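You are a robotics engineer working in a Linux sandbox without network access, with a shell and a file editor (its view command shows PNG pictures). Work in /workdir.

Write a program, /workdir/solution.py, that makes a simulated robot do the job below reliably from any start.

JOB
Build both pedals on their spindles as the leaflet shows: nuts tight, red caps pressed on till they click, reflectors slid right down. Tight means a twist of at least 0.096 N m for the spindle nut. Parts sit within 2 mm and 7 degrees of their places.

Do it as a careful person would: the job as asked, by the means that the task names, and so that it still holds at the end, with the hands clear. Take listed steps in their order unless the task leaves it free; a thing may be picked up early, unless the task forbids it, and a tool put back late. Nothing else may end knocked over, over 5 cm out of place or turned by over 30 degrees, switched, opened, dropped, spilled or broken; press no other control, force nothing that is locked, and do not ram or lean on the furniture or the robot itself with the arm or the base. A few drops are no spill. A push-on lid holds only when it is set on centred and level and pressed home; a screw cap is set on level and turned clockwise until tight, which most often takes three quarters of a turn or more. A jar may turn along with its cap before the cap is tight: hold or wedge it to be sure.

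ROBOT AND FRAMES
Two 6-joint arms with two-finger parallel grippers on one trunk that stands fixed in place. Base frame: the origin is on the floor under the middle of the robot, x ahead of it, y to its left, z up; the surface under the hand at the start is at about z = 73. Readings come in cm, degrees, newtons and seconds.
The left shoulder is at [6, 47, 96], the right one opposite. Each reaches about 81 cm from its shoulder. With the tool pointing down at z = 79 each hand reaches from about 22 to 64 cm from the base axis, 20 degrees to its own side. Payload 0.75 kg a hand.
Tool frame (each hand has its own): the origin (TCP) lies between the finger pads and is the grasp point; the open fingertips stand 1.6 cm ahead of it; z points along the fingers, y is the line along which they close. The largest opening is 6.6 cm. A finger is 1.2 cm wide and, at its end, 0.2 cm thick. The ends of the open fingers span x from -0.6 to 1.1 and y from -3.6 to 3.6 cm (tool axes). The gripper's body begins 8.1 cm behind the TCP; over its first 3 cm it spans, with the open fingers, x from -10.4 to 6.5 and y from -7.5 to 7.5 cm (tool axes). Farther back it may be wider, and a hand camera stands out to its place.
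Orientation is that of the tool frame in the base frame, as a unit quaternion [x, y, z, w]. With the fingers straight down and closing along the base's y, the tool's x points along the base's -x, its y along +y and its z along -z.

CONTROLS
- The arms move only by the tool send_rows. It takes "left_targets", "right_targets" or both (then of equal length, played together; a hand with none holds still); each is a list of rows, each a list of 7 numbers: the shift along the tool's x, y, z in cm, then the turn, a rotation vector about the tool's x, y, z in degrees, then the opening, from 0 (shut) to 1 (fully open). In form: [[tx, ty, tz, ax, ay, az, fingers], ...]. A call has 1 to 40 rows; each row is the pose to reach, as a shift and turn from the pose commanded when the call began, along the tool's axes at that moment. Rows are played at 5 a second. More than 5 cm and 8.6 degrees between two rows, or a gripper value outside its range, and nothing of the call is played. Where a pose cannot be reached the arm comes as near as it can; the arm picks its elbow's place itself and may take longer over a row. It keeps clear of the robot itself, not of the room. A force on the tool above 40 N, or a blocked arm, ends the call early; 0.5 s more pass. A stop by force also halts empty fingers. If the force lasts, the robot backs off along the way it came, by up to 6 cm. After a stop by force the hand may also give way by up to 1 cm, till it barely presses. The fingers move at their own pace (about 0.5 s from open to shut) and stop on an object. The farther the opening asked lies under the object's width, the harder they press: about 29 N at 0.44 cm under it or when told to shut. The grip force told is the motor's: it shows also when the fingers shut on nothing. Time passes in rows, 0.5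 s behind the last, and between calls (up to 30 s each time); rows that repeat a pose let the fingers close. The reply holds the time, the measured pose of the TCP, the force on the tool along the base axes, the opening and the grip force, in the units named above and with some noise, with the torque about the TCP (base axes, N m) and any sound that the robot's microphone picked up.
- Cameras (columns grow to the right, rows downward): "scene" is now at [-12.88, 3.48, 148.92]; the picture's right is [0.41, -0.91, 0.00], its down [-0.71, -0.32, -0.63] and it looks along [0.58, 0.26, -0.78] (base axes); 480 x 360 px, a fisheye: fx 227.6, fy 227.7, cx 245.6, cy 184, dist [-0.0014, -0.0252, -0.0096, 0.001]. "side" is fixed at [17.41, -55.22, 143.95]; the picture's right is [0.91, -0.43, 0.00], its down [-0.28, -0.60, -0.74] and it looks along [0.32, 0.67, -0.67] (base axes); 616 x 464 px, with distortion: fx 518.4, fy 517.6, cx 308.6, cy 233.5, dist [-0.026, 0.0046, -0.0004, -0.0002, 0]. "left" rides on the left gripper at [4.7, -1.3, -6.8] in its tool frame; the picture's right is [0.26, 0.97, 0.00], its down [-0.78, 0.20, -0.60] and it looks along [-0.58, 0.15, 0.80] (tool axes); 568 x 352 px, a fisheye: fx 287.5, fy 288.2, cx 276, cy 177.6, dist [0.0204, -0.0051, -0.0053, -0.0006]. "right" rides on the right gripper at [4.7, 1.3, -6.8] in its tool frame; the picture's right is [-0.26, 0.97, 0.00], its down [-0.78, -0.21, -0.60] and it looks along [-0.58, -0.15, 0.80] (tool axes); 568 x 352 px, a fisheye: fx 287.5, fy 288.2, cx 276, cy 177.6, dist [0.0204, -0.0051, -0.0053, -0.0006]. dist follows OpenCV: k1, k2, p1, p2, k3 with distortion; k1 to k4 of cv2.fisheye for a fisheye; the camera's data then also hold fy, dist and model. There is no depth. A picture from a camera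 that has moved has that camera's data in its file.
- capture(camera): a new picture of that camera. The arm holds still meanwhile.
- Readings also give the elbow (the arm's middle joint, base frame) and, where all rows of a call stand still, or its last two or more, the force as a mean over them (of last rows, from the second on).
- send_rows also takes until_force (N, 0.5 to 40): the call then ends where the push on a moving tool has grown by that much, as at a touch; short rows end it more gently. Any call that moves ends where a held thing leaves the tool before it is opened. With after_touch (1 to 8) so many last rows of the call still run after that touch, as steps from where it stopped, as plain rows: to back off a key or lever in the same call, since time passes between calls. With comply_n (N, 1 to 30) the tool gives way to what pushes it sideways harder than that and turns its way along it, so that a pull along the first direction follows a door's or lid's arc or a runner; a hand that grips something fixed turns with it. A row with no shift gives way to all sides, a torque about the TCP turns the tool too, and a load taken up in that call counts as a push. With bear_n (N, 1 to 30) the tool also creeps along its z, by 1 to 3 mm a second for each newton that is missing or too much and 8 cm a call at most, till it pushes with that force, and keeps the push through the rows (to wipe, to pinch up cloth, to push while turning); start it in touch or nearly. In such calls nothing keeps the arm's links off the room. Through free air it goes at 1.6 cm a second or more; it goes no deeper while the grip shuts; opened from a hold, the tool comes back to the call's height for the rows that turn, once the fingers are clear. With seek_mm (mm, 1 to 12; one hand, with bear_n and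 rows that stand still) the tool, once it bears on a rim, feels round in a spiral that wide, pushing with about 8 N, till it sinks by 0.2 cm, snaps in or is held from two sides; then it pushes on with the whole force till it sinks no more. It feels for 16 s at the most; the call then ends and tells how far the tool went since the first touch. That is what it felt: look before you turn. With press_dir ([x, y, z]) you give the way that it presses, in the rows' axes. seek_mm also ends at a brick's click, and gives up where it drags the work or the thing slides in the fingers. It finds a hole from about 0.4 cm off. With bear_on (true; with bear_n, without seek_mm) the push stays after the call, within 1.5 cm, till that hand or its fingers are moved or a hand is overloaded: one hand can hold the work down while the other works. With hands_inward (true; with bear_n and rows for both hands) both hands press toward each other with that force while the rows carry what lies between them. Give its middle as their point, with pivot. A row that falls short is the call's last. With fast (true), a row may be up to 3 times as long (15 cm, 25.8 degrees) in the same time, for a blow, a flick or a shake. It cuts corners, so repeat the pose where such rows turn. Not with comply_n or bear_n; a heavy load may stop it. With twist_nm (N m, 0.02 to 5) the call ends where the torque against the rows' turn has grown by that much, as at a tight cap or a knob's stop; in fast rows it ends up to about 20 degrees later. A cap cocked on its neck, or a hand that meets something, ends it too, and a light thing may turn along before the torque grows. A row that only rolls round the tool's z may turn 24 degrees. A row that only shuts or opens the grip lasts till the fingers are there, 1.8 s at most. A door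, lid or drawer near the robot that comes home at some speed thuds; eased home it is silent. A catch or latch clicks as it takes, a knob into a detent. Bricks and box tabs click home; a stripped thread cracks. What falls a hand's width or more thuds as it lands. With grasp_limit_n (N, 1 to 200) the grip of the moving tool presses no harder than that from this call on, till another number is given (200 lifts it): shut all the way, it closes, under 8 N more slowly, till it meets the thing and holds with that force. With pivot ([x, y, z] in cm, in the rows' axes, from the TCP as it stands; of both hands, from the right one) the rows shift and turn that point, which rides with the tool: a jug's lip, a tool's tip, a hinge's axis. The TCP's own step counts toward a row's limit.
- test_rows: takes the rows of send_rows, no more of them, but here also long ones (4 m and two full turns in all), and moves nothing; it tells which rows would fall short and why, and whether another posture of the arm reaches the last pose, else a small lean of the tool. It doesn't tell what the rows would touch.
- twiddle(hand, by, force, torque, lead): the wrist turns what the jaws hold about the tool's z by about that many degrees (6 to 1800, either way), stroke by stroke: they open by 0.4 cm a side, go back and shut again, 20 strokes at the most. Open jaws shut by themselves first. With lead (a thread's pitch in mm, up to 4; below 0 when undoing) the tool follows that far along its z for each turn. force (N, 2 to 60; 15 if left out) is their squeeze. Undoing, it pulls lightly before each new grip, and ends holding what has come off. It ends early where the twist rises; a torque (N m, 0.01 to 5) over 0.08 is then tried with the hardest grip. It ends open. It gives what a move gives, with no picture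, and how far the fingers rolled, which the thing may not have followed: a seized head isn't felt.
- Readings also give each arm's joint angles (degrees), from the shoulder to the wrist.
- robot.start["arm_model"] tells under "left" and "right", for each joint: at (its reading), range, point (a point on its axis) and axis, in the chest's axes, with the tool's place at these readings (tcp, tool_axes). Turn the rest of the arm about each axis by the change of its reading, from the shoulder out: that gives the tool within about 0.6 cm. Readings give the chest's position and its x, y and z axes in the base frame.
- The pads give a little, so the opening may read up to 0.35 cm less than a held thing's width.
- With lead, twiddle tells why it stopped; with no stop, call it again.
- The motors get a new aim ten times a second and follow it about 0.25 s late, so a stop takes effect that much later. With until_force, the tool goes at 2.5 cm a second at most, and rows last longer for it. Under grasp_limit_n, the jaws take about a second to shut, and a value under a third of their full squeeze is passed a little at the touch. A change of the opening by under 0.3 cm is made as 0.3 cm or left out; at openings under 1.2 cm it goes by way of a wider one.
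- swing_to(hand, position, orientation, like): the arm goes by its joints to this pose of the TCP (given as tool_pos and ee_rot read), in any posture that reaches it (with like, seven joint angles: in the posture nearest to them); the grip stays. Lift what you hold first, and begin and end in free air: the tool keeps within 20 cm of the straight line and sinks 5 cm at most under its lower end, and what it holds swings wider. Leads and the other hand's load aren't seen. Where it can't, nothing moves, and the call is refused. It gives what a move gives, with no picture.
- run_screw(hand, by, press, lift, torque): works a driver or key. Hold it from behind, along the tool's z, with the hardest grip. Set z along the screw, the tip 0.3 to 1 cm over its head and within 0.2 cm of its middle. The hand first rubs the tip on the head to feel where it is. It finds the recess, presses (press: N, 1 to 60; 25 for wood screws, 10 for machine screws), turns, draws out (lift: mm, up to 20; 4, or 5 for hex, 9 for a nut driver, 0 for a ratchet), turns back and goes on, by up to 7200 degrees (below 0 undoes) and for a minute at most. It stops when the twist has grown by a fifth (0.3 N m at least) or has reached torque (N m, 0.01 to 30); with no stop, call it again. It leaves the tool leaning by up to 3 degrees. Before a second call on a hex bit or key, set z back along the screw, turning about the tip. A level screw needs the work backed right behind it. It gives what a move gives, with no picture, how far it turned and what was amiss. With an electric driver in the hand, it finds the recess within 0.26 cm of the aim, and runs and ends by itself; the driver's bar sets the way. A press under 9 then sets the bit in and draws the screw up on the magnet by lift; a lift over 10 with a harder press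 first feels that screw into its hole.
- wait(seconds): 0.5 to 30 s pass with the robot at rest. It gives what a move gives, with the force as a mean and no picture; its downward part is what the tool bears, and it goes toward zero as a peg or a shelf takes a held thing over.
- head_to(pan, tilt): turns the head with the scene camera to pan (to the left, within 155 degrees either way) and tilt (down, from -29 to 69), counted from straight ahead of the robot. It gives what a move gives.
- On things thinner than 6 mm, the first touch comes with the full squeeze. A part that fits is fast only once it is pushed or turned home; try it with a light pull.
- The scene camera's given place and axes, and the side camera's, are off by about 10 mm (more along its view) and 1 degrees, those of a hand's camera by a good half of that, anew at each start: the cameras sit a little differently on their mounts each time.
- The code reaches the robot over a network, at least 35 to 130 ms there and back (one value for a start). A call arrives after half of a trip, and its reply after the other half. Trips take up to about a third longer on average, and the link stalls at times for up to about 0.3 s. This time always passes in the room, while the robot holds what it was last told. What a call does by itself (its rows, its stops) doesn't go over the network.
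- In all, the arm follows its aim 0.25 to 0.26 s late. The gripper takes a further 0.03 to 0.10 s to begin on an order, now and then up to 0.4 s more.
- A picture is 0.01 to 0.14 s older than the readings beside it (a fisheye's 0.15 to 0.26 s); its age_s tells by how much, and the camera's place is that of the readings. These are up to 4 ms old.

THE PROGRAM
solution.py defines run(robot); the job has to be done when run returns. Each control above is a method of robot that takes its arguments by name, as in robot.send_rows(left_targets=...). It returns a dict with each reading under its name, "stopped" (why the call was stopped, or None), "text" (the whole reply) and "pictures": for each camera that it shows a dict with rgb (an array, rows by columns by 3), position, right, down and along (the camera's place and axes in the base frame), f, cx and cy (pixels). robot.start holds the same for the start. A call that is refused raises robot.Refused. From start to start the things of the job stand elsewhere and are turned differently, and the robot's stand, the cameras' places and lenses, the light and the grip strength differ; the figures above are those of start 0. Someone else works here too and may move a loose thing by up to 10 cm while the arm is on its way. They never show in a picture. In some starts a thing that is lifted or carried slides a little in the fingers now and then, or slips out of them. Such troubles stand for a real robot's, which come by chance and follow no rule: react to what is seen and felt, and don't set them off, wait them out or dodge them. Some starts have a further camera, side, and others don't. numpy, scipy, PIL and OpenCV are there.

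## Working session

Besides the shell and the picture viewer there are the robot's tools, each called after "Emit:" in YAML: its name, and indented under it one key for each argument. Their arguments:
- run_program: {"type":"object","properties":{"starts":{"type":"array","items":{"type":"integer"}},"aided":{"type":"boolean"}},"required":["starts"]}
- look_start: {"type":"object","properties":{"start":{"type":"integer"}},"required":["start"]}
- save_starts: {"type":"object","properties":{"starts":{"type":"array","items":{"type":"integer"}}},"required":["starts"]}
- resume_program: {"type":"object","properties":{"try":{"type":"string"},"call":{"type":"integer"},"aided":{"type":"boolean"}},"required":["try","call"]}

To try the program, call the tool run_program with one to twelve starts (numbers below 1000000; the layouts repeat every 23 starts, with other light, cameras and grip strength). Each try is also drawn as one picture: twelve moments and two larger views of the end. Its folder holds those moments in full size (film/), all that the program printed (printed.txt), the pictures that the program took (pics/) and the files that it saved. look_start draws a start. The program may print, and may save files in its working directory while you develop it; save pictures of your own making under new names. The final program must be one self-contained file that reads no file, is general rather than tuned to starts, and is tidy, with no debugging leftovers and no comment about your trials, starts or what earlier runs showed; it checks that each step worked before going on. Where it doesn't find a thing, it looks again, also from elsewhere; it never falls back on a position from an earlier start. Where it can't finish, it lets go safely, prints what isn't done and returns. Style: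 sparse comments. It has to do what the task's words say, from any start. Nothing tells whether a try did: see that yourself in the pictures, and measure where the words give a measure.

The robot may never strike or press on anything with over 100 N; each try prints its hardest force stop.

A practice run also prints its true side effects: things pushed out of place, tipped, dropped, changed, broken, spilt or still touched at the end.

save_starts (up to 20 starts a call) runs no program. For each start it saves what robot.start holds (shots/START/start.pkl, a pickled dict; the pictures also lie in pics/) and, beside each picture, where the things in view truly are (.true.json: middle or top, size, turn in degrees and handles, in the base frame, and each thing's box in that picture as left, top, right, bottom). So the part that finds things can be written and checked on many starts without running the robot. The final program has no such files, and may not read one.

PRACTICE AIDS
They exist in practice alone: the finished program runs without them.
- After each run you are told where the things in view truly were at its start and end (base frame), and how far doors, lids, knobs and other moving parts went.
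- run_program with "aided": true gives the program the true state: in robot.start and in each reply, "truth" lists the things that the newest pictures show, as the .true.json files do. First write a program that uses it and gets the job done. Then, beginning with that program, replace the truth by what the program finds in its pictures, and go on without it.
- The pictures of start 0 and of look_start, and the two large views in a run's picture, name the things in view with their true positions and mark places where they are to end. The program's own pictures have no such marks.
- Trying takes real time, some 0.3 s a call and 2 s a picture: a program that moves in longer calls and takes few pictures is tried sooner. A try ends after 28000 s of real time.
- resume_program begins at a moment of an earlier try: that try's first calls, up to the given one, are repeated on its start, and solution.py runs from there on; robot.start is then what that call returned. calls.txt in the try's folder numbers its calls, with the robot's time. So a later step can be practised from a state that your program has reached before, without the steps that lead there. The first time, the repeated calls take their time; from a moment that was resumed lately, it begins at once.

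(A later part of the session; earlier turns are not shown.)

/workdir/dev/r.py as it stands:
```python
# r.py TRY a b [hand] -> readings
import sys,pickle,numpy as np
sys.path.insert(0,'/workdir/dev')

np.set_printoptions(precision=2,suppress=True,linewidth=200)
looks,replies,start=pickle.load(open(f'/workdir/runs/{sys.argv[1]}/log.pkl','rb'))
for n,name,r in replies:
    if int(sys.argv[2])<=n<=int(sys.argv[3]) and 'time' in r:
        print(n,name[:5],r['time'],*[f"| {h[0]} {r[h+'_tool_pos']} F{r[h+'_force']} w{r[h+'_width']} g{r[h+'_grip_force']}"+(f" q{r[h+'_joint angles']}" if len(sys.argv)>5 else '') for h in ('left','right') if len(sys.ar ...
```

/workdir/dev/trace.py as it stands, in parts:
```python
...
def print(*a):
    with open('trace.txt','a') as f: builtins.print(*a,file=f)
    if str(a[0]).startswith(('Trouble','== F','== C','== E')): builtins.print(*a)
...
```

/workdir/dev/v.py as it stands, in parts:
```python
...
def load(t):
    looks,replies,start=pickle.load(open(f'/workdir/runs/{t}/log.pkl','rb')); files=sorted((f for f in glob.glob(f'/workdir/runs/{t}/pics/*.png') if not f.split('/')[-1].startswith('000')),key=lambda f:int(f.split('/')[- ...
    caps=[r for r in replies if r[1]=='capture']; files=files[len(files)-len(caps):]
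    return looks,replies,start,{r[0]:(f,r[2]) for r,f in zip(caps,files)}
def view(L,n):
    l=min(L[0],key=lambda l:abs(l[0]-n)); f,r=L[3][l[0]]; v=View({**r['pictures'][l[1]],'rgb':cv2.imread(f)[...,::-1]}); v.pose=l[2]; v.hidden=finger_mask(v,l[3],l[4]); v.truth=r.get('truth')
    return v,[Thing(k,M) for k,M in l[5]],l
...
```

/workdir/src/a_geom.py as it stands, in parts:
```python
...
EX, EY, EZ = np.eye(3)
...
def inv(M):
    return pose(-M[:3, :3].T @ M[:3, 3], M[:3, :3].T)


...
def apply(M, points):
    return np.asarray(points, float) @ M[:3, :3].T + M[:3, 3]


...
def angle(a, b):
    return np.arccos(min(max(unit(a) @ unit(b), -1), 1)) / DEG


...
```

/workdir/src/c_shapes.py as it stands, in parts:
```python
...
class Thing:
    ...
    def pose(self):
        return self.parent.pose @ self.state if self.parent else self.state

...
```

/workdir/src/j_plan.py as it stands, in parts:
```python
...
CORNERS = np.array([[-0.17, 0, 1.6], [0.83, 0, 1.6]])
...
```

```bash
cd /workdir; sed -n '/^== 2/,/^== 3/p' runs/045_start4/trace.txt | cut -c1-140 | tail -32; cd dev;  python r.py 045_start7 1267 1277 r | cut -c1-100; python r.py 045_start4 1495 1505 l | cut -c1-100
```

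```text
159   look r b0.93 h- 0.64 nut[-14.3  -25.84   2.66] t[ 10. -17.] y-61 [err[-0.  -0.1 -0.1] T21 z2.4 Y141] in[-0.53 -0.01  1.85]
163   sink -0.09 off[0 0] at[0.02 0.03] F[-3.3 -3.8  4.9]
167   look r b0.93 h- 0.47 nut[-14.55 -25.73  -0.  ] t[-0.  0.] y-61 [err[-0.1 -0.   0. ] T0 z0.0 Y142]
167 take_holder hol[0. 0. 0.] t[-0. -0.] y0
171   look l b0.92 h0.60 0.60 hol[0. 0. 0.] t[-0. -0.] y-0
174   look l b0.95 h0.62 0.62 hol[0. 0. 0.] t[-0. -0.] y-0
184   look r b0.94 h0.80 0.80 hol[0. 0. 0.] t[-0. -0.] y0
187   look r b0.83 h0.80 0.80 hol[0. 0. 0.] t[-0. -0.] y0
Trouble: the grip on a spindle is not right
193 take_holder hol[0. 0. 0.] t[-0. -0.] y0
198   look l b0.97 h0.53 0.53 hol[0. 0. 0.] t[-0. -0.] y0
201   look l b0.96 h0.62 0.62 hol[0. 0. 0.] t[-0. -0.] y-0
210   look r b0.92 h0.86 0.86 hol[0. 0. 0.] t[-0. -0.] y0
213   look r b0.91 h0.78 0.78 hol[0. 0. 0.] t[-0. -0.] y-0
Trouble: the grip on a spindle is not right
219 take_holder hol[0. 0. 0.] t[-0. -0.] y-0
224   look l b0.94 h0.51 0.51 hol[0. 0. 0.] t[-0. -0.] y-0
227   look l b0.96 h0.62 0.62 hol[0. 0. 0.] t[-0. -0.] y-0
237   look r b0.93 h0.86 0.86 hol[0. 0. 0.] t[-0. -0.] y-0
240   look r b0.92 h0.78 0.78 hol[0. 0. 0.] t[-0. -0.] y-0
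Trouble: the grip on a spindle is not right
246 take_holder hol[0. 0. 0.] t[-0. -0.] y-0
251   look l b0.95 h0.56 0.56 hol[0. 0. 0.] t[-0. -0.] y-0
254   look l b0.95 h0.61 0.61 hol[0. 0. 0.] t[-0. -0.] y-0
260   look r b0.92 h0.84 0.84 hol[0. 0. 0.] t[-0. -0.] y0
263   look r b0.83 h0.73 0.73 hol[0. 0. 0.] t[-0. -0.] y-0
273   look l b0.85 h0.91 0.91 hol[0. 0. 0.] t[ 0. -0.] y-0
276   look r b1.00 h0.93 0.93 hol[0. 0. 0.] t[ 0. -0.] y-0
286   look l b0.93 h0.56 0.56 hol[0. 0. 0.] t[ 0. -0.] y-0
293   look r b0.88 h0.68 0.68 hol[0. 0. 0.] t[ 0. -0.] y-0
293   leave_holder (array([-14.02,  -4.69,   0.  ,   0.  ,   0.  ,   0.47]), [([44.6, -0.1, 79.6], -90.0)])
== 3 the left body call 293 cpu 17
1267 send_ 1841.6 | r [39.09, -10.99, 77.6] F[-5.2, -5.2, 2.0] w2.54 g0.1
1268 send_ 1842.4 | r [39.14, -10.94, 77.59] F[3.4, 3.6, -1.7] w2.54 g0.1
1270 send_ 1843.5 | r [39.48, -10.34, 76.98] F[-9.1, -13.0, 13.4] w2.54 g0.8
1271 send_ 1844.7 | r [39.52, -10.31, 76.99] F[-3.1, -5.7, 12.0] w2.54 g0.0
1272 send_ 1845.5 | r [39.51, -10.3, 76.99] F[-5.0, -7.4, 11.7] w2.54 g0.6
1273 send_ 1846.2 | r [39.52, -10.3, 76.99] F[-4.2, -7.7, 13.0] w2.54 g0.2
1274 send_ 1847.0 | r [39.52, -10.3, 76.99] F[-4.9, -8.1, 14.1] w2.54 g0.2
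1275 send_ 1847.8 | r [39.52, -10.3, 76.98] F[-5.7, -9.6, 15.2] w2.54 g0.4
1276 send_ 1848.8 | r [39.53, -10.3, 76.98] F[-5.9, -9.6, 15.9] w2.54 g0.0
1277 send_ 1849.7 | r [39.57, -10.35, 77.0] F[-2.2, -3.1, 3.9] w2.52 g0.0
1495 send_ 2196.1 | l [40.21, 11.66, 78.15] F[-6.1, 5.3, 2.3] w2.55 g0.0
1496 send_ 2196.8 | l [40.22, 11.61, 78.15] F[0.9, -1.7, -1.7] w2.55 g0.1
1498 send_ 2198.0 | l [40.49, 11.31, 77.27] F[-7.6, 9.7, 8.5] w2.55 g0.2
1499 send_ 2199.2 | l [40.54, 11.26, 77.27] F[-2.2, 4.4, 10.3] w2.56 g0.2
1500 send_ 2199.9 | l [40.54, 11.27, 77.28] F[-3.7, 5.3, 9.5] w2.56 g0.7
1501 send_ 2200.7 | l [40.52, 11.24, 77.3] F[-5.1, 7.8, 10.6] w2.56 g0.7
1502 send_ 2201.5 | l [40.52, 11.24, 77.29] F[-5.0, 8.1, 11.5] w2.55 g0.7
1503 send_ 2202.5 | l [40.56, 11.25, 77.25] F[-1.3, 5.4, 19.6] w2.53 g0.1
1504 send_ 2203.5 | l [40.54, 11.26, 77.29] F[-4.3, 3.5, 3.4] w2.55 g0.0
1505 send_ 2204.5 | l [40.54, 11.26, 77.31] F[-2.7, 1.5, 0.4] w2.55 g0.0
```

```bash
cd /workdir/dev; python r.py 045_start4 186 194 | cut -c1-140;  python r.py 045_start4 262 272 | cut -c1-140; python v.py 045_start7 1269 1323; cp /tmp/a.png /tmp/a1.png; python v.py 045_start4 1497 1513; cp /tmp/a.png /tmp/a2.png;  python v.py 045_start18 1169 1172; python -c "
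import cv2,numpy as np
cv2.imwrite('/tmp/a.png',np.vstack([cv2.imread(f) for f in ('/tmp/a1.png','/tmp/a2.png','/tmp/a.png')]))"
```

```text
186 send_ 275.6 | l [59.74, 11.91, 78.68] F[4.4, -1.8, -3.4] w3.17 g0.1 | r [57.72, -2.67, 77.29] F[9.0, 6.0, -1.9] w3.25 g0.0
188 send_ 276.7 | l [59.74, 11.91, 78.69] F[3.1, -1.8, -3.2] w3.17 g0.0 | r [58.29, -2.03, 76.67] F[-14.0, -12.0, 5.5] w3.25 g0.8
189 send_ 277.5 | l [59.74, 11.91, 78.71] F[3.7, -2.9, -3.3] w3.17 g0.1 | r [58.38, -1.83, 76.66] F[-13.6, -11.3, 5.4] w3.25 g0.0
190 send_ 278.7 | l [59.86, 11.92, 78.84] F[-4.6, 1.9, 0.3] w0.97 g25.7 | r [58.37, -1.81, 76.66] F[-3.2, -3.4, 5.0] w3.25 g0.0
191 send_ 279.7 | l [59.86, 11.92, 78.84] F[0.4, -1.7, -1.5] w0.97 g26.3 | r [58.38, -1.8, 76.66] F[-3.6, -4.2, 5.2] w3.25 g0.1
192 send_ 280.9 | l [59.86, 11.88, 78.87] F[-2.3, 0.5, -0.2] w2.17 g0.0 | r [58.38, -1.8, 76.66] F[-2.1, -3.4, 4.8] w3.25 g0.0
193 send_ 281.9 | l [59.86, 11.88, 78.89] F[-3.2, 1.1, -0.3] w2.17 g0.0 | r [58.45, -1.77, 76.66] F[12.2, 8.0, 2.4] w3.27 g0.5
194 send_ 284.4 | l [59.52, 11.78, 89.86] F[-1.3, 0.6, -4.8] w3.15 g0.1 | r [58.44, -1.76, 76.66] F[9.9, 7.5, 1.0] w3.25 g0.1
262 send_ 368.8 | l [59.88, 12.08, 78.17] F[-5.0, 2.8, 2.6] w3.15 g0.1 | r [57.79, -2.43, 77.35] F[8.8, 5.5, -1.4] w3.25 g0.1
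264 send_ 369.9 | l [59.89, 12.07, 78.16] F[-5.4, 3.4, 2.6] w3.15 g0.1 | r [58.24, -1.86, 76.66] F[-14.2, -10.7, 3.8] w3.25 g0.0
265 send_ 371.1 | l [59.89, 12.06, 78.16] F[-4.9, 2.3, 2.9] w3.15 g0.0 | r [58.3, -1.77, 76.67] F[-4.6, -4.2, 4.1] w3.25 g0.0
266 send_ 372.3 | l [59.82, 11.99, 78.13] F[10.8, -6.6, 0.4] w1.65 g25.7 | r [58.31, -1.74, 76.68] F[-4.1, -4.9, 4.3] w3.25 g0.0
267 send_ 373.5 | l [59.81, 12.0, 78.13] F[10.2, -7.1, 0.1] w1.65 g26.3 | r [58.26, -1.69, 76.66] F[8.9, 6.7, -0.3] w1.73 g26.2
268 send_ 380.1 | l [45.71, 6.6, 77.81] F[7.8, -5.6, -7.5] w1.63 g26.3 | r [44.83, -6.12, 76.91] F[10.3, 9.2, -12.1] w1.65 g26.2
269 send_ 381.3 | l [45.71, 6.36, 78.53] F[-0.3, -0.9, 1.4] w3.23 g0.0 | r [44.69, -6.16, 76.91] F[9.9, 10.6, -14.2] w1.65 g26.2
270 send_ 382.5 | l [45.72, 6.37, 78.53] F[0.1, -0.2, 2.1] w3.23 g0.0 | r [44.9, -5.91, 77.85] F[-4.4, -2.1, 2.2] w3.25 g0.1
271 send_ 383.9 | l [44.82, 7.75, 82.18] F[7.1, -7.1, -4.4] w3.23 g0.0 | r [44.92, -5.91, 77.84] F[-4.2, -2.4, 2.2] w3.25 g0.1
272 send_ 384.7 | l [44.75, 7.75, 82.15] F[2.4, -1.9, -0.6] w3.23 g0.2 | r [44.92, -5.92, 77.84] F[-3.0, -3.1, 2.5] w3.25 g0.0
```

View /tmp/a.png

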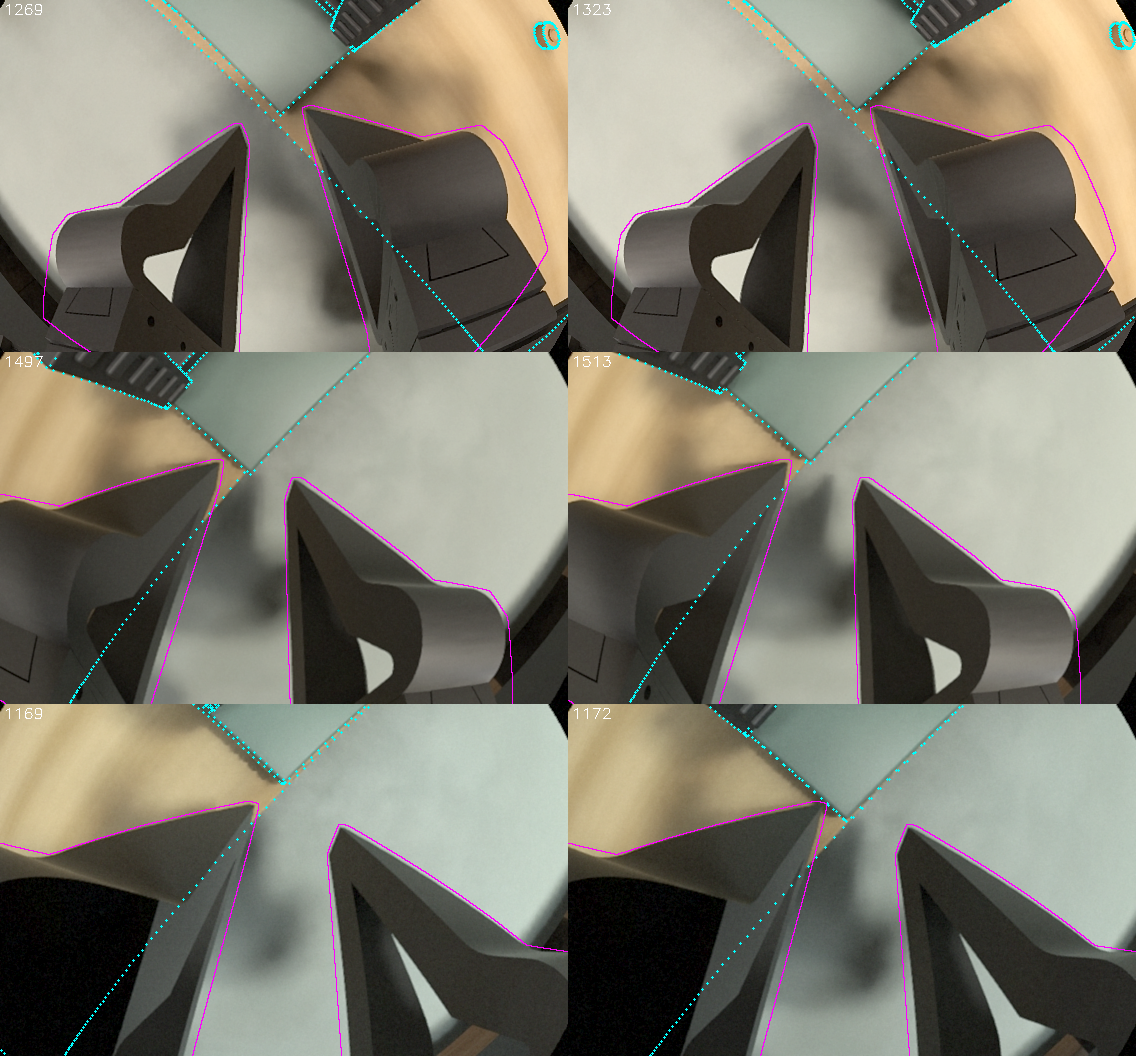

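```bash
cd /workdir/dev; python r.py 045_start4 169 181 l q| cut -c1-140; python r.py 045_start4 249 258 l q| cut -c1-140; python - <<'E'
from v import *
for t,ns in (('045_start4',(171,174,184,187,251,254)),):
    L=load(t)
    for n in ns:
        v,T,l=view(L,n); H=[x for x in T if x.kind=='holder'][0]; M=v.pose@inv(l[3]); print(n,l[1],apply(inv(H.pose)@M,CORNERS).round(2).tolist(), round(angle(M[:3,2],-EZ)))
E
sed -n '/^== 2/,/^== 3/p' ../runs/045_start2/trace.txt | cut -c1-100 | grep -B6 Trouble
```

```text
169 send_ 247.5 | l [58.78, 14.01, 80.74] F[0.5, 0.0, 3.1] w3.17 g0.0 q[25.1, 46.6, 0.0, 76.9, 49.0, 29.7, 113.2]
170 send_ 248.3 | l [58.82, 14.07, 80.72] F[-3.3, 1.7, 0.0] w3.17 g0.0 q[25.1, 46.6, 0.0, 76.9, 48.7, 29.6, 113.5]
172 send_ 249.7 | l [59.2, 12.93, 78.97] F[-9.5, 4.5, 2.6] w3.17 g0.0 q[26.1, 50.1, 0.0, 73.5, 48.2, 29.0, 115.1]
173 send_ 250.6 | l [59.23, 12.93, 78.94] F[1.3, -1.0, -0.6] w3.17 g0.1 q[26.1, 50.2, 0.0, 73.4, 47.9, 29.0, 115.2]
175 send_ 251.7 | l [59.69, 12.22, 78.07] F[-9.9, 4.6, 3.5] w3.17 g0.0 q[26.4, 52.6, 0.0, 70.5, 47.8, 29.5, 115.7]
176 send_ 254.5 | l [59.82, 12.01, 78.24] F[7.3, -3.9, -4.0] w3.17 g0.1 q[26.6, 52.6, 0.0, 70.3, 47.9, 29.0, 115.4]
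177 send_ 256.3 | l [59.61, 12.08, 78.04] F[0.1, -1.0, -1.2] w3.17 g0.1 q[26.6, 52.6, 0.0, 70.6, 48.0, 29.2, 115.1]
178 send_ 258.3 | l [59.86, 12.22, 78.14] F[8.5, -3.7, -5.1] w3.17 g0.1 q[26.4, 52.6, 0.0, 70.6, 48.3, 28.7, 114.6]
179 send_ 259.7 | l [59.76, 12.07, 78.23] F[7.1, -3.6, -4.0] w3.17 g0.0 q[26.5, 52.5, 0.0, 70.6, 48.8, 28.9, 115.5]
180 send_ 262.3 | l [59.77, 12.04, 78.33] F[6.3, -2.5, -4.8] w3.17 g0.1 q[26.5, 52.4, 0.0, 70.7, 48.8, 28.9, 115.5]
181 send_ 270.7 | l [59.75, 11.96, 78.55] F[3.7, -2.0, -3.6] w3.17 g0.0 q[26.6, 52.2, 0.0, 70.7, 48.8, 28.9, 115.5]
249 send_ 356.4 | l [58.57, 14.06, 81.1] F[-3.0, 1.8, 2.9] w3.15 g0.0 q[25.2, 45.8, 0.0, 77.6, 48.4, 29.6, 114.1]
250 send_ 357.2 | l [58.58, 14.0, 81.08] F[6.2, -3.3, -2.9] w3.15 g0.0 q[25.2, 45.9, 0.0, 77.6, 49.0, 29.6, 113.4]
252 send_ 358.6 | l [59.36, 12.87, 79.21] F[-9.7, 5.0, 4.2] w3.15 g0.0 q[25.9, 50.2, 0.0, 72.9, 48.0, 29.6, 114.9]
253 send_ 359.3 | l [59.37, 12.86, 79.19] F[0.4, 0.3, -0.4] w3.15 g0.1 q[26.0, 50.3, 0.0, 72.8, 47.7, 29.8, 115.3]
255 send_ 360.5 | l [59.76, 12.22, 78.14] F[-9.5, 5.2, 4.0] w3.15 g0.1 q[26.5, 52.6, 0.0, 70.3, 47.0, 29.4, 116.6]
256 send_ 362.9 | l [59.8, 12.15, 78.14] F[-7.9, 4.4, 3.5] w3.15 g0.1 q[26.5, 52.7, 0.0, 70.1, 47.0, 29.3, 116.6]
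257 send_ 363.7 | l [59.81, 12.14, 78.15] F[-7.6, 3.8, 2.2] w3.15 g0.0 q[26.5, 52.7, 0.0, 70.0, 47.0, 29.3, 116.6]
258 send_ 365.9 | l [59.84, 12.11, 78.15] F[-6.8, 4.3, 3.1] w3.15 g0.0 q[26.5, 52.8, 0.0, 70.0, 47.0, 29.3, 116.6]
171 left [[-0.47, 7.38, 4.22], [-0.08, 6.69, 4.83]] 38
174 left [[-0.06, 6.32, 2.39], [0.33, 5.64, 3.0]] 38
184 right [[-0.31, -7.39, 4.54], [0.08, -6.7, 5.16]] 38
187 right [[-0.18, -6.49, 2.25], [0.21, -5.8, 2.86]] 38
251 left [[-0.68, 7.35, 4.55], [-0.29, 6.67, 5.17]] 38
254 left [[0.07, 6.24, 2.64], [0.46, 5.55, 3.25]] 38
91   look r b0.93 h- 0.77 nut[-13.92 -28.6    0.  ] t[-0. -0.] y179 [err[-0.  -0.   0.1] T0 z0.0 Y90
91 take_holder hol[0. 0. 0.] t[ 0. -0.] y0
94   look l b0.90 h0.80 0.80 hol[0. 0. 0.] t[ 0. -0.] y0
97   look l b0.90 h0.71 0.71 hol[0. 0. 0.] t[ 0. -0.] y0
105   look r b0.96 h0.80 0.80 hol[0. 0. 0.] t[ 0. -0.] y-0
108   look r b0.95 h0.69 0.69 hol[0. 0. 0.] t[ 0. -0.] y0
Trouble: the grip on a spindle is not right
```

```bash
cd /workdir/dev; grep -B4 -A8 "does not lie" ../runs/045_start18/trace.txt | cut -c1-150 | head -48; cat ../src/c_shapes.py | sed -n '/^class Match/,$p'
```

```text
596 pick ('nut[  0.57 -15.67  -0.01] t[-0.  0.] y-1', 'right', 'tilt 10 az -120 flip 1 open 3.6')
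602   look r b0.97 h1.00 0.41 nut[  0.57 -15.68  -0.01] t[-0.  0.] y-1 [err[0.1 0.  0. ] T0 z0.0 Y113]
605   look r b0.97 h1.00 0.30 nut[  0.56 -15.68  -0.01] t[-0.  0.] y-1 [err[0.1 0.  0. ] T0 z0.0 Y113]
605 lose nut
Trouble: a nut does not lie as it seemed to
611   look r b0.93 h0.73 - nut[  0.56 -15.68  -0.01] t[-0.  0.] y-1 [err[0.1 0.  0. ] T0 z0.0 Y113]
614   look r b0.91 h- - nut[  0.56 -15.69  -0.01] t[-0.  0.] y-1 [err[0.1 0.  0. ] T0 z0.0 Y113]
614   recover ['cap[-2.4  26.91 -0.  ] t[0. 0.] y-1 [err[-0.2  0.1 -0. ] T0 z0.0 Y-170]', 'cap[ -6.34 -17.41  -1.22] t[-0.  0.] y-1 [err[ 0.2 -0.  -0.
614 pick ('nut[  0.56 -15.7   -0.01] t[-0. -0.] y-1', 'right', 'tilt 10 az -120 flip 1 open 3.6')
617   look r b1.00 h1.00 0.30 nut[  0.56 -15.7   -0.01] t[-0. -0.] y-1 [err[0.1 0.  0. ] T0 z0.0 Y113]
617 lose nut
Trouble: a nut does not lie as it seemed to
622   look r b0.93 h0.70 - nut[  0.56 -15.7   -0.01] t[-0. -0.] y-1 [err[0.1 0.  0. ] T0 z0.0 Y113]
625   look r b0.88 h- - nut[  0.56 -15.7   -0.01] t[-0. -0.] y-1 [err[0.1 0.  0. ] T0 z0.0 Y113]
625   recover ['cap[-2.4  26.91 -0.  ] t[0. 0.] y-1 [err[-0.2  0.1 -0. ] T0 z0.0 Y-170]', 'cap[ -6.34 -17.42  -1.22] t[-0.  0.] y-1 [err[ 0.2 -0.  -0.
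625 pick ('nut[  0.55 -15.7   -0.01] t[-0. -0.] y-1', 'right', 'tilt 10 az -120 flip 1 open 3.6')
628   look r b0.98 h1.00 0.31 nut[  0.55 -15.7   -0.01] t[-0. -0.] y-1 [err[0.1 0.  0. ] T0 z0.0 Y113]
631   look r b0.98 h1.00 0.36 nut[  0.55 -15.71  -0.01] t[-0. -0.] y-1 [err[0.1 0.  0. ] T0 z0.0 Y113]
638   look r b1.00 h0.98 0.36 nut[  0.55 -15.71  -0.01] t[-0. -0.] y-1 [err[0.1 0.  0. ] T0 z0.0 Y113]
641   attach 1.66
--
== 13 the right inner reflector call 1024 cpu 38
1024 pick ('ref[  9.16 -25.67   0.01] t[-0. -0.] y91', 'right', 'tilt 20 az -179 flip 1 open 2.4')
1031   look r b0.74 h0.64 - ref[  9.15 -25.67   0.01] t[-0. -0.] y91 [err[-0.2 -0.1  0. ] T0 z0.0 Y-90]
1031 lose reflector
Trouble: a reflector does not lie as it seemed to
1036   look r b0.90 h1.00 - ref[  9.16 -25.67   0.01] t[-0. -0.] y91 [err[-0.2 -0.1  0. ] T0 z0.0 Y-90]
1039   look r b0.90 h- - ref[  9.16 -25.67   0.01] t[-0. -0.] y91 [err[-0.2 -0.1  0. ] T0 z0.0 Y-90]
1039   recover []
1039 pick ('ref[  9.09 -25.62   0.01] t[-0. -0.] y95', 'right', 'tilt 15 az -175 flip 1 open 2.4')
1043   look r b0.75 h0.62 1.00 ref[  8.8  -25.65   0.01] t[-0. -0.] y89 [err[-0.6 -0.1  0. ] T0 z0.0 Y-90]
1046   look r b0.79 h0.45 0.89 ref[  8.65 -25.63   0.  ] t[-0. -0.] y89 [err[-0.7 -0.1  0. ] T0 z0.0 Y-90]
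1052   look r b0.70 h0.20 0.86 ref[  8.64 -25.64   0.  ] t[-0. -0.] y89 [err[-0.7 -0.1  0. ] T0 z0.0 Y-90] LOW:holder0.20
1054   attach 0.43
--
1166 take_holder hol[0. 0. 0.] t[ 0. -0.] y0
1169   look l b1.00 h0.69 0.69 hol[0. 0. 0.] t[ 0. -0.] y0
1172   look l b- h0.15 0.15 hol[0. 0. 0.] t[ 0. -0.] y0
1172 lose holder
Trouble: a holder does not lie as it seemed to
1174 take_holder hol[0. 0. 0.] t[ 0. -0.] y0
1178   look l b0.25 h- - hol[0. 0. 0.] t[ 0. -0.] y0 LOW:board0.25
Trouble: a holder has been moved
1180 take_holder hol[0. 0. 0.] t[ 0. -0.] y0
1182   look l b0.26 h- - hol[0. 0. 0.] t[ 0. -0.] y0 LOW:board0.26
Trouble: a holder has been moved
1184 take_holder hol[0. 0. 0.] t[ 0. -0.] y0
1186   look l b0.25 h- - hol[0. 0. 0.] t[ 0. -0.] y0 LOW:board0.25
class Match:
    """The edge points of a thing that part two stuffs in a view, and where the view shows them."""

    def __init__(self, view, thing, things):
        self.view, self.thing = view, thing
        eye, M = view.pose[:3, 3], inv(view.pose) @ thing.pose
        points, tangents, spacing = thing.model.edge_points(apply(inv(thing.pose), eye))
        X = apply(M, points)
        uv, normal, scale = view.normals(X, tangents @ M[:3, :3].T)
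        gap = 1.5 + min(thing.model.radius, 10) / 2.5
        count = np.floor(np.cumsum(np.minimum(spacing * scale / gap, 1)))
        keep = np.flatnonzero((np.diff(count, prepend=0) > 0) & view.shows(uv) & (scale * norm(X) > 60))
        probes = uv[keep] + np.array([-2.2, -0.15, 0.15, 2.2])[:, None, None] * normal[keep]
        depth, stuff, _ = cast(things, eye, view.rays(probes.reshape(-1, 2)) @ view.pose[:3, :3].T)
        depth, stuff, far = depth.reshape(4, -1), stuff.reshape(4, -1), norm(X[keep])
        good = (stuff[1] != stuff[2]) & ((stuff[0] == stuff[1]) & (stuff[2] == stuff[3]) | (thing.kind == "bearing"))
        good &= np.all(stuff != STUFF["none"], 0) & (np.abs(depth[1:3].min(0) - far) < 0.1 + 0.012 * far)
        good &= np.all(stuff != STUFF["shine"], 0) | np.any(stuff == STUFF["blue"], 0)
        self.points, self.tangents = points[keep[good]], tangents[keep[good]]
        self.changes = [(tones[stuff[2]] - tones[stuff[1]])[good] for tones in [TONES] + [GLARING] * (thing.kind == "nut")]

    def search(self, span):
        """Finds how far each edge lies off, and how that changes with the thing's pose."""
        M = inv(self.view.pose) @ self.thing.pose
        X = apply(M, self.points)
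        uv, normal, _ = self.view.normals(X, self.tangents @ M[:3, :3].T)
        offset, self.found = max((self.view.edges(uv, normal, change, span) for change in self.changes),
                                 key=lambda edges: edges[1].sum())
        g = self.view.slopes(X[self.found], normal[self.found]) @ M[:3, :3]
        self.misses, self.slopes = offset[self.found], np.c_[g, np.cross(self.points[self.found], g) * DEG]

    def support(self):
        return np.sum(np.abs(self.misses) < 1.2) / len(self.points)


def solve(J, misses, weights, cover, offset, span):
    """Robust least squares: the new offset from the prior's middle, and the information gained."""
    x = offset
    for scale in np.geomspace(2 * span, max(1.2, span / 3), 5):
        weighted = J.T * (weights * robust(misses - J @ (x - offset), scale) / max(0.7, span / 6) ** 2)
        information = weighted @ J
        x = np.linalg.solve(np.eye(len(x)) + cover @ information, cover @ (weighted @ misses + information @ offset))
    return x, information
```

```bash
cd /workdir/dev; python v.py 045_start18 605:nut:45 605:nut:45:raw 617:nut:45:raw; cp /tmp/a.png /tmp/a1.png; python v.py 045_start18 1031 1046; python -c "
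import cv2,numpy as np
a,b=[cv2.imread(f) for f in ('/tmp/a1.png','/tmp/a.png')]; w=max(a.shape[1],b.shape[1])
cv2.imwrite('/tmp/a.png',np.vstack([np.pad(x,((0,0),(0,w-x.shape[1]),(0,0))) for x in (a,b)]))"; cat ../src/b_view.py; sed -n '1,/^class Shape/p' ../src/c_shapes.py
```

```text
GAMMA = 2.2


class View:
    """One picture, with the lens model and the camera's pose."""

    def __init__(self, picture, camera=None):
        self.rgb, self.camera = picture["rgb"].astype(np.float32), camera
        self.f = np.array([picture["f"], picture.get("fy", picture["f"])])
        self.c = np.array([picture["cx"], picture["cy"]])
        self.k = np.asarray(picture.get("dist", np.zeros(4)))[:4]
        self.size = np.array(self.rgb.shape[1::-1])
        axes = np.array([picture["right"], picture["down"], picture["along"]]).T
        self.told = pose(picture["position"], Rotation.from_matrix(axes).as_matrix())
        self.pose = self.on_board = self.told
        self.light = (self.rgb / 255) ** GAMMA
        self.tone = tone(cv2.GaussianBlur(self.rgb, (0, 0), 0.8))
        self.hidden, self.tint, self.support = np.zeros(self.rgb.shape[:2], bool), np.zeros(3), {}

    def _bend(self, t):
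        t2 = t * t
        return 1 + t2 * (self.k[0] + t2 * (self.k[1] + t2 * (self.k[2] + t2 * self.k[3])))

    def pixels(self, X):
        r = np.maximum(np.hypot(X[..., 0], X[..., 1]), 1e-9)
        t = np.arctan2(r, X[..., 2])
        return X[..., :2] * (t * self._bend(np.minimum(t, 1.3)) / r)[..., None] * self.f + self.c

    def rays(self, uv):
        x = (np.asarray(uv, float) - self.c) / self.f
        bent = np.maximum(norm(x), 1e-9)
        t = bent
        for _ in range(4):
            t = bent / self._bend(np.minimum(t, 1.3))
        return np.concatenate([x * (np.sin(t) / bent)[..., None], np.cos(t)[..., None]], -1)

    def project(self, points):
        return self.pixels(apply(inv(self.pose), points))

    def at_height(self, uv, z):
        d = self.rays(uv) @ self.pose[:3, :3].T
        return self.pose[:3, 3] + d * ((z - self.pose[2, 3]) / np.minimum(d[..., 2], -1e-3))[..., None]

    def shows(self, uv, margin=4):
        inside = np.all((uv >= margin) & (uv <= self.size - 1 - margin), -1)
        inside &= norm((uv - self.c) / self.f) < 1.04
        ij = np.clip(np.round(uv), 0, self.size - 1).astype(int)
        return inside & ~self.hidden[ij[..., 1], ij[..., 0]]

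    def normals(self, X, tangent):
        """Pixels of edge points, the edge's normal there, and the pixels per cm along it."""
        uv = self.pixels(X)
        along = (self.pixels(X + 0.01 * tangent) - uv) / 0.01
        return uv, unit(along)[:, ::-1] * [-1, 1], norm(along)

    def slopes(self, X, normal):
        """How far an edge moves along its normal for each cm that its point moves."""
        uv = self.pixels(X)
        return np.stack([np.sum((self.pixels(X + 0.001 * e) - uv) * normal, 1) for e in np.eye(3)], 1) / 0.001

    def profiles(self, image, uv, normal, offsets):
        line = uv[:, None] + offsets[..., None] * normal[:, None]
        side = normal[:, None, ::-1] * [1, -1]
        taps = [(line + s * side).astype(np.float32) for s in (-1.3, 0, 1.3)]
        return sum(cv2.remap(image, t, None, cv2.INTER_LINEAR, borderMode=cv2.BORDER_REPLICATE) for t in taps) / 3

    def edges(self, uv, normal, change, span):
        """Searches along each normal for the expected change of tone: offsets, and which were found."""
        offsets = np.arange(-span - 2, span + 3, dtype=float)
        size = norm(change)
        level = np.einsum("nkc,nc->nk", self.profiles(self.tone, uv, normal, offsets[None]), unit(change))
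        rise = (level[:, 4:] - level[:, :-4]) / size[:, None]
        offsets = offsets[2:-2]
        peak = np.zeros(rise.shape, bool)
        peak[:, 1:-1] = (rise[:, 1:-1] >= rise[:, :-2]) & (rise[:, 1:-1] > rise[:, 2:])
        peak &= self.shows(uv[:, None] + offsets[:, None] * normal[:, None], 2)
        score = np.where(peak, np.minimum(rise, 0.6 + 0.1 * rise) * (1 - 0.5 * (offsets / span) ** 2), 0)
        best = score.argmax(1)
        found = score.max(1) > 0.14
        at = offsets[best]
        taps = np.arange(-2.5, 2.6, 0.5)
        for _ in range(3):
            rgb = self.profiles(self.light, uv, normal, at[:, None] + taps)
            rise = np.einsum("nkc,nc->nk", np.diff(rgb, axis=1), unit(rgb[:, -2:].sum(1) - rgb[:, :2].sum(1)))
            weight = np.maximum(rise, 0) * np.hanning(len(taps) + 3)[2:-2] + 1e-9
            at = at + np.clip(1.5 * (weight @ (taps[1:] - 0.25)) / weight.sum(1), -1, 1)
        return at, found & (np.abs(at - offsets[best]) < 2.2)


def tone(rgb):
    """Two colour ratios and the brightness, on a log scale: light and shade change them little."""
    r, g, b = np.moveaxis(np.log(np.asarray(rgb, np.float32) + 14), -1, 0)
    return np.stack([1.5 * (r - g), g - b, 0.5 * g], -1)


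def robust(residual, scale):
    return 1 / (1 + (residual / scale) ** 2) ** 2


COLOURS = {
    "table": (178, 175, 152), "wood": (222, 175, 112), "green": (104, 123, 101), "paper": (238, 230, 212),
    "peg": (135, 95, 52), "black": (46, 41, 35), "steel": (140, 133, 122), "blue": (72, 92, 150),
    "brass": (190, 138, 42), "red": (165, 42, 32), "amber": (205, 100, 16), "slate": (48, 52, 40),
    "rim": (130, 95, 50), "shine": (115, 108, 98), "bore": (90, 62, 28), "none": (0, 0, 0),
}
STUFF = {name: i for i, name in enumerate(COLOURS)}
TONES = tone(list(COLOURS.values()))
GLARING = tone(list({**COLOURS, "brass": (252, 248, 225)}.values()))


class Shape:
```

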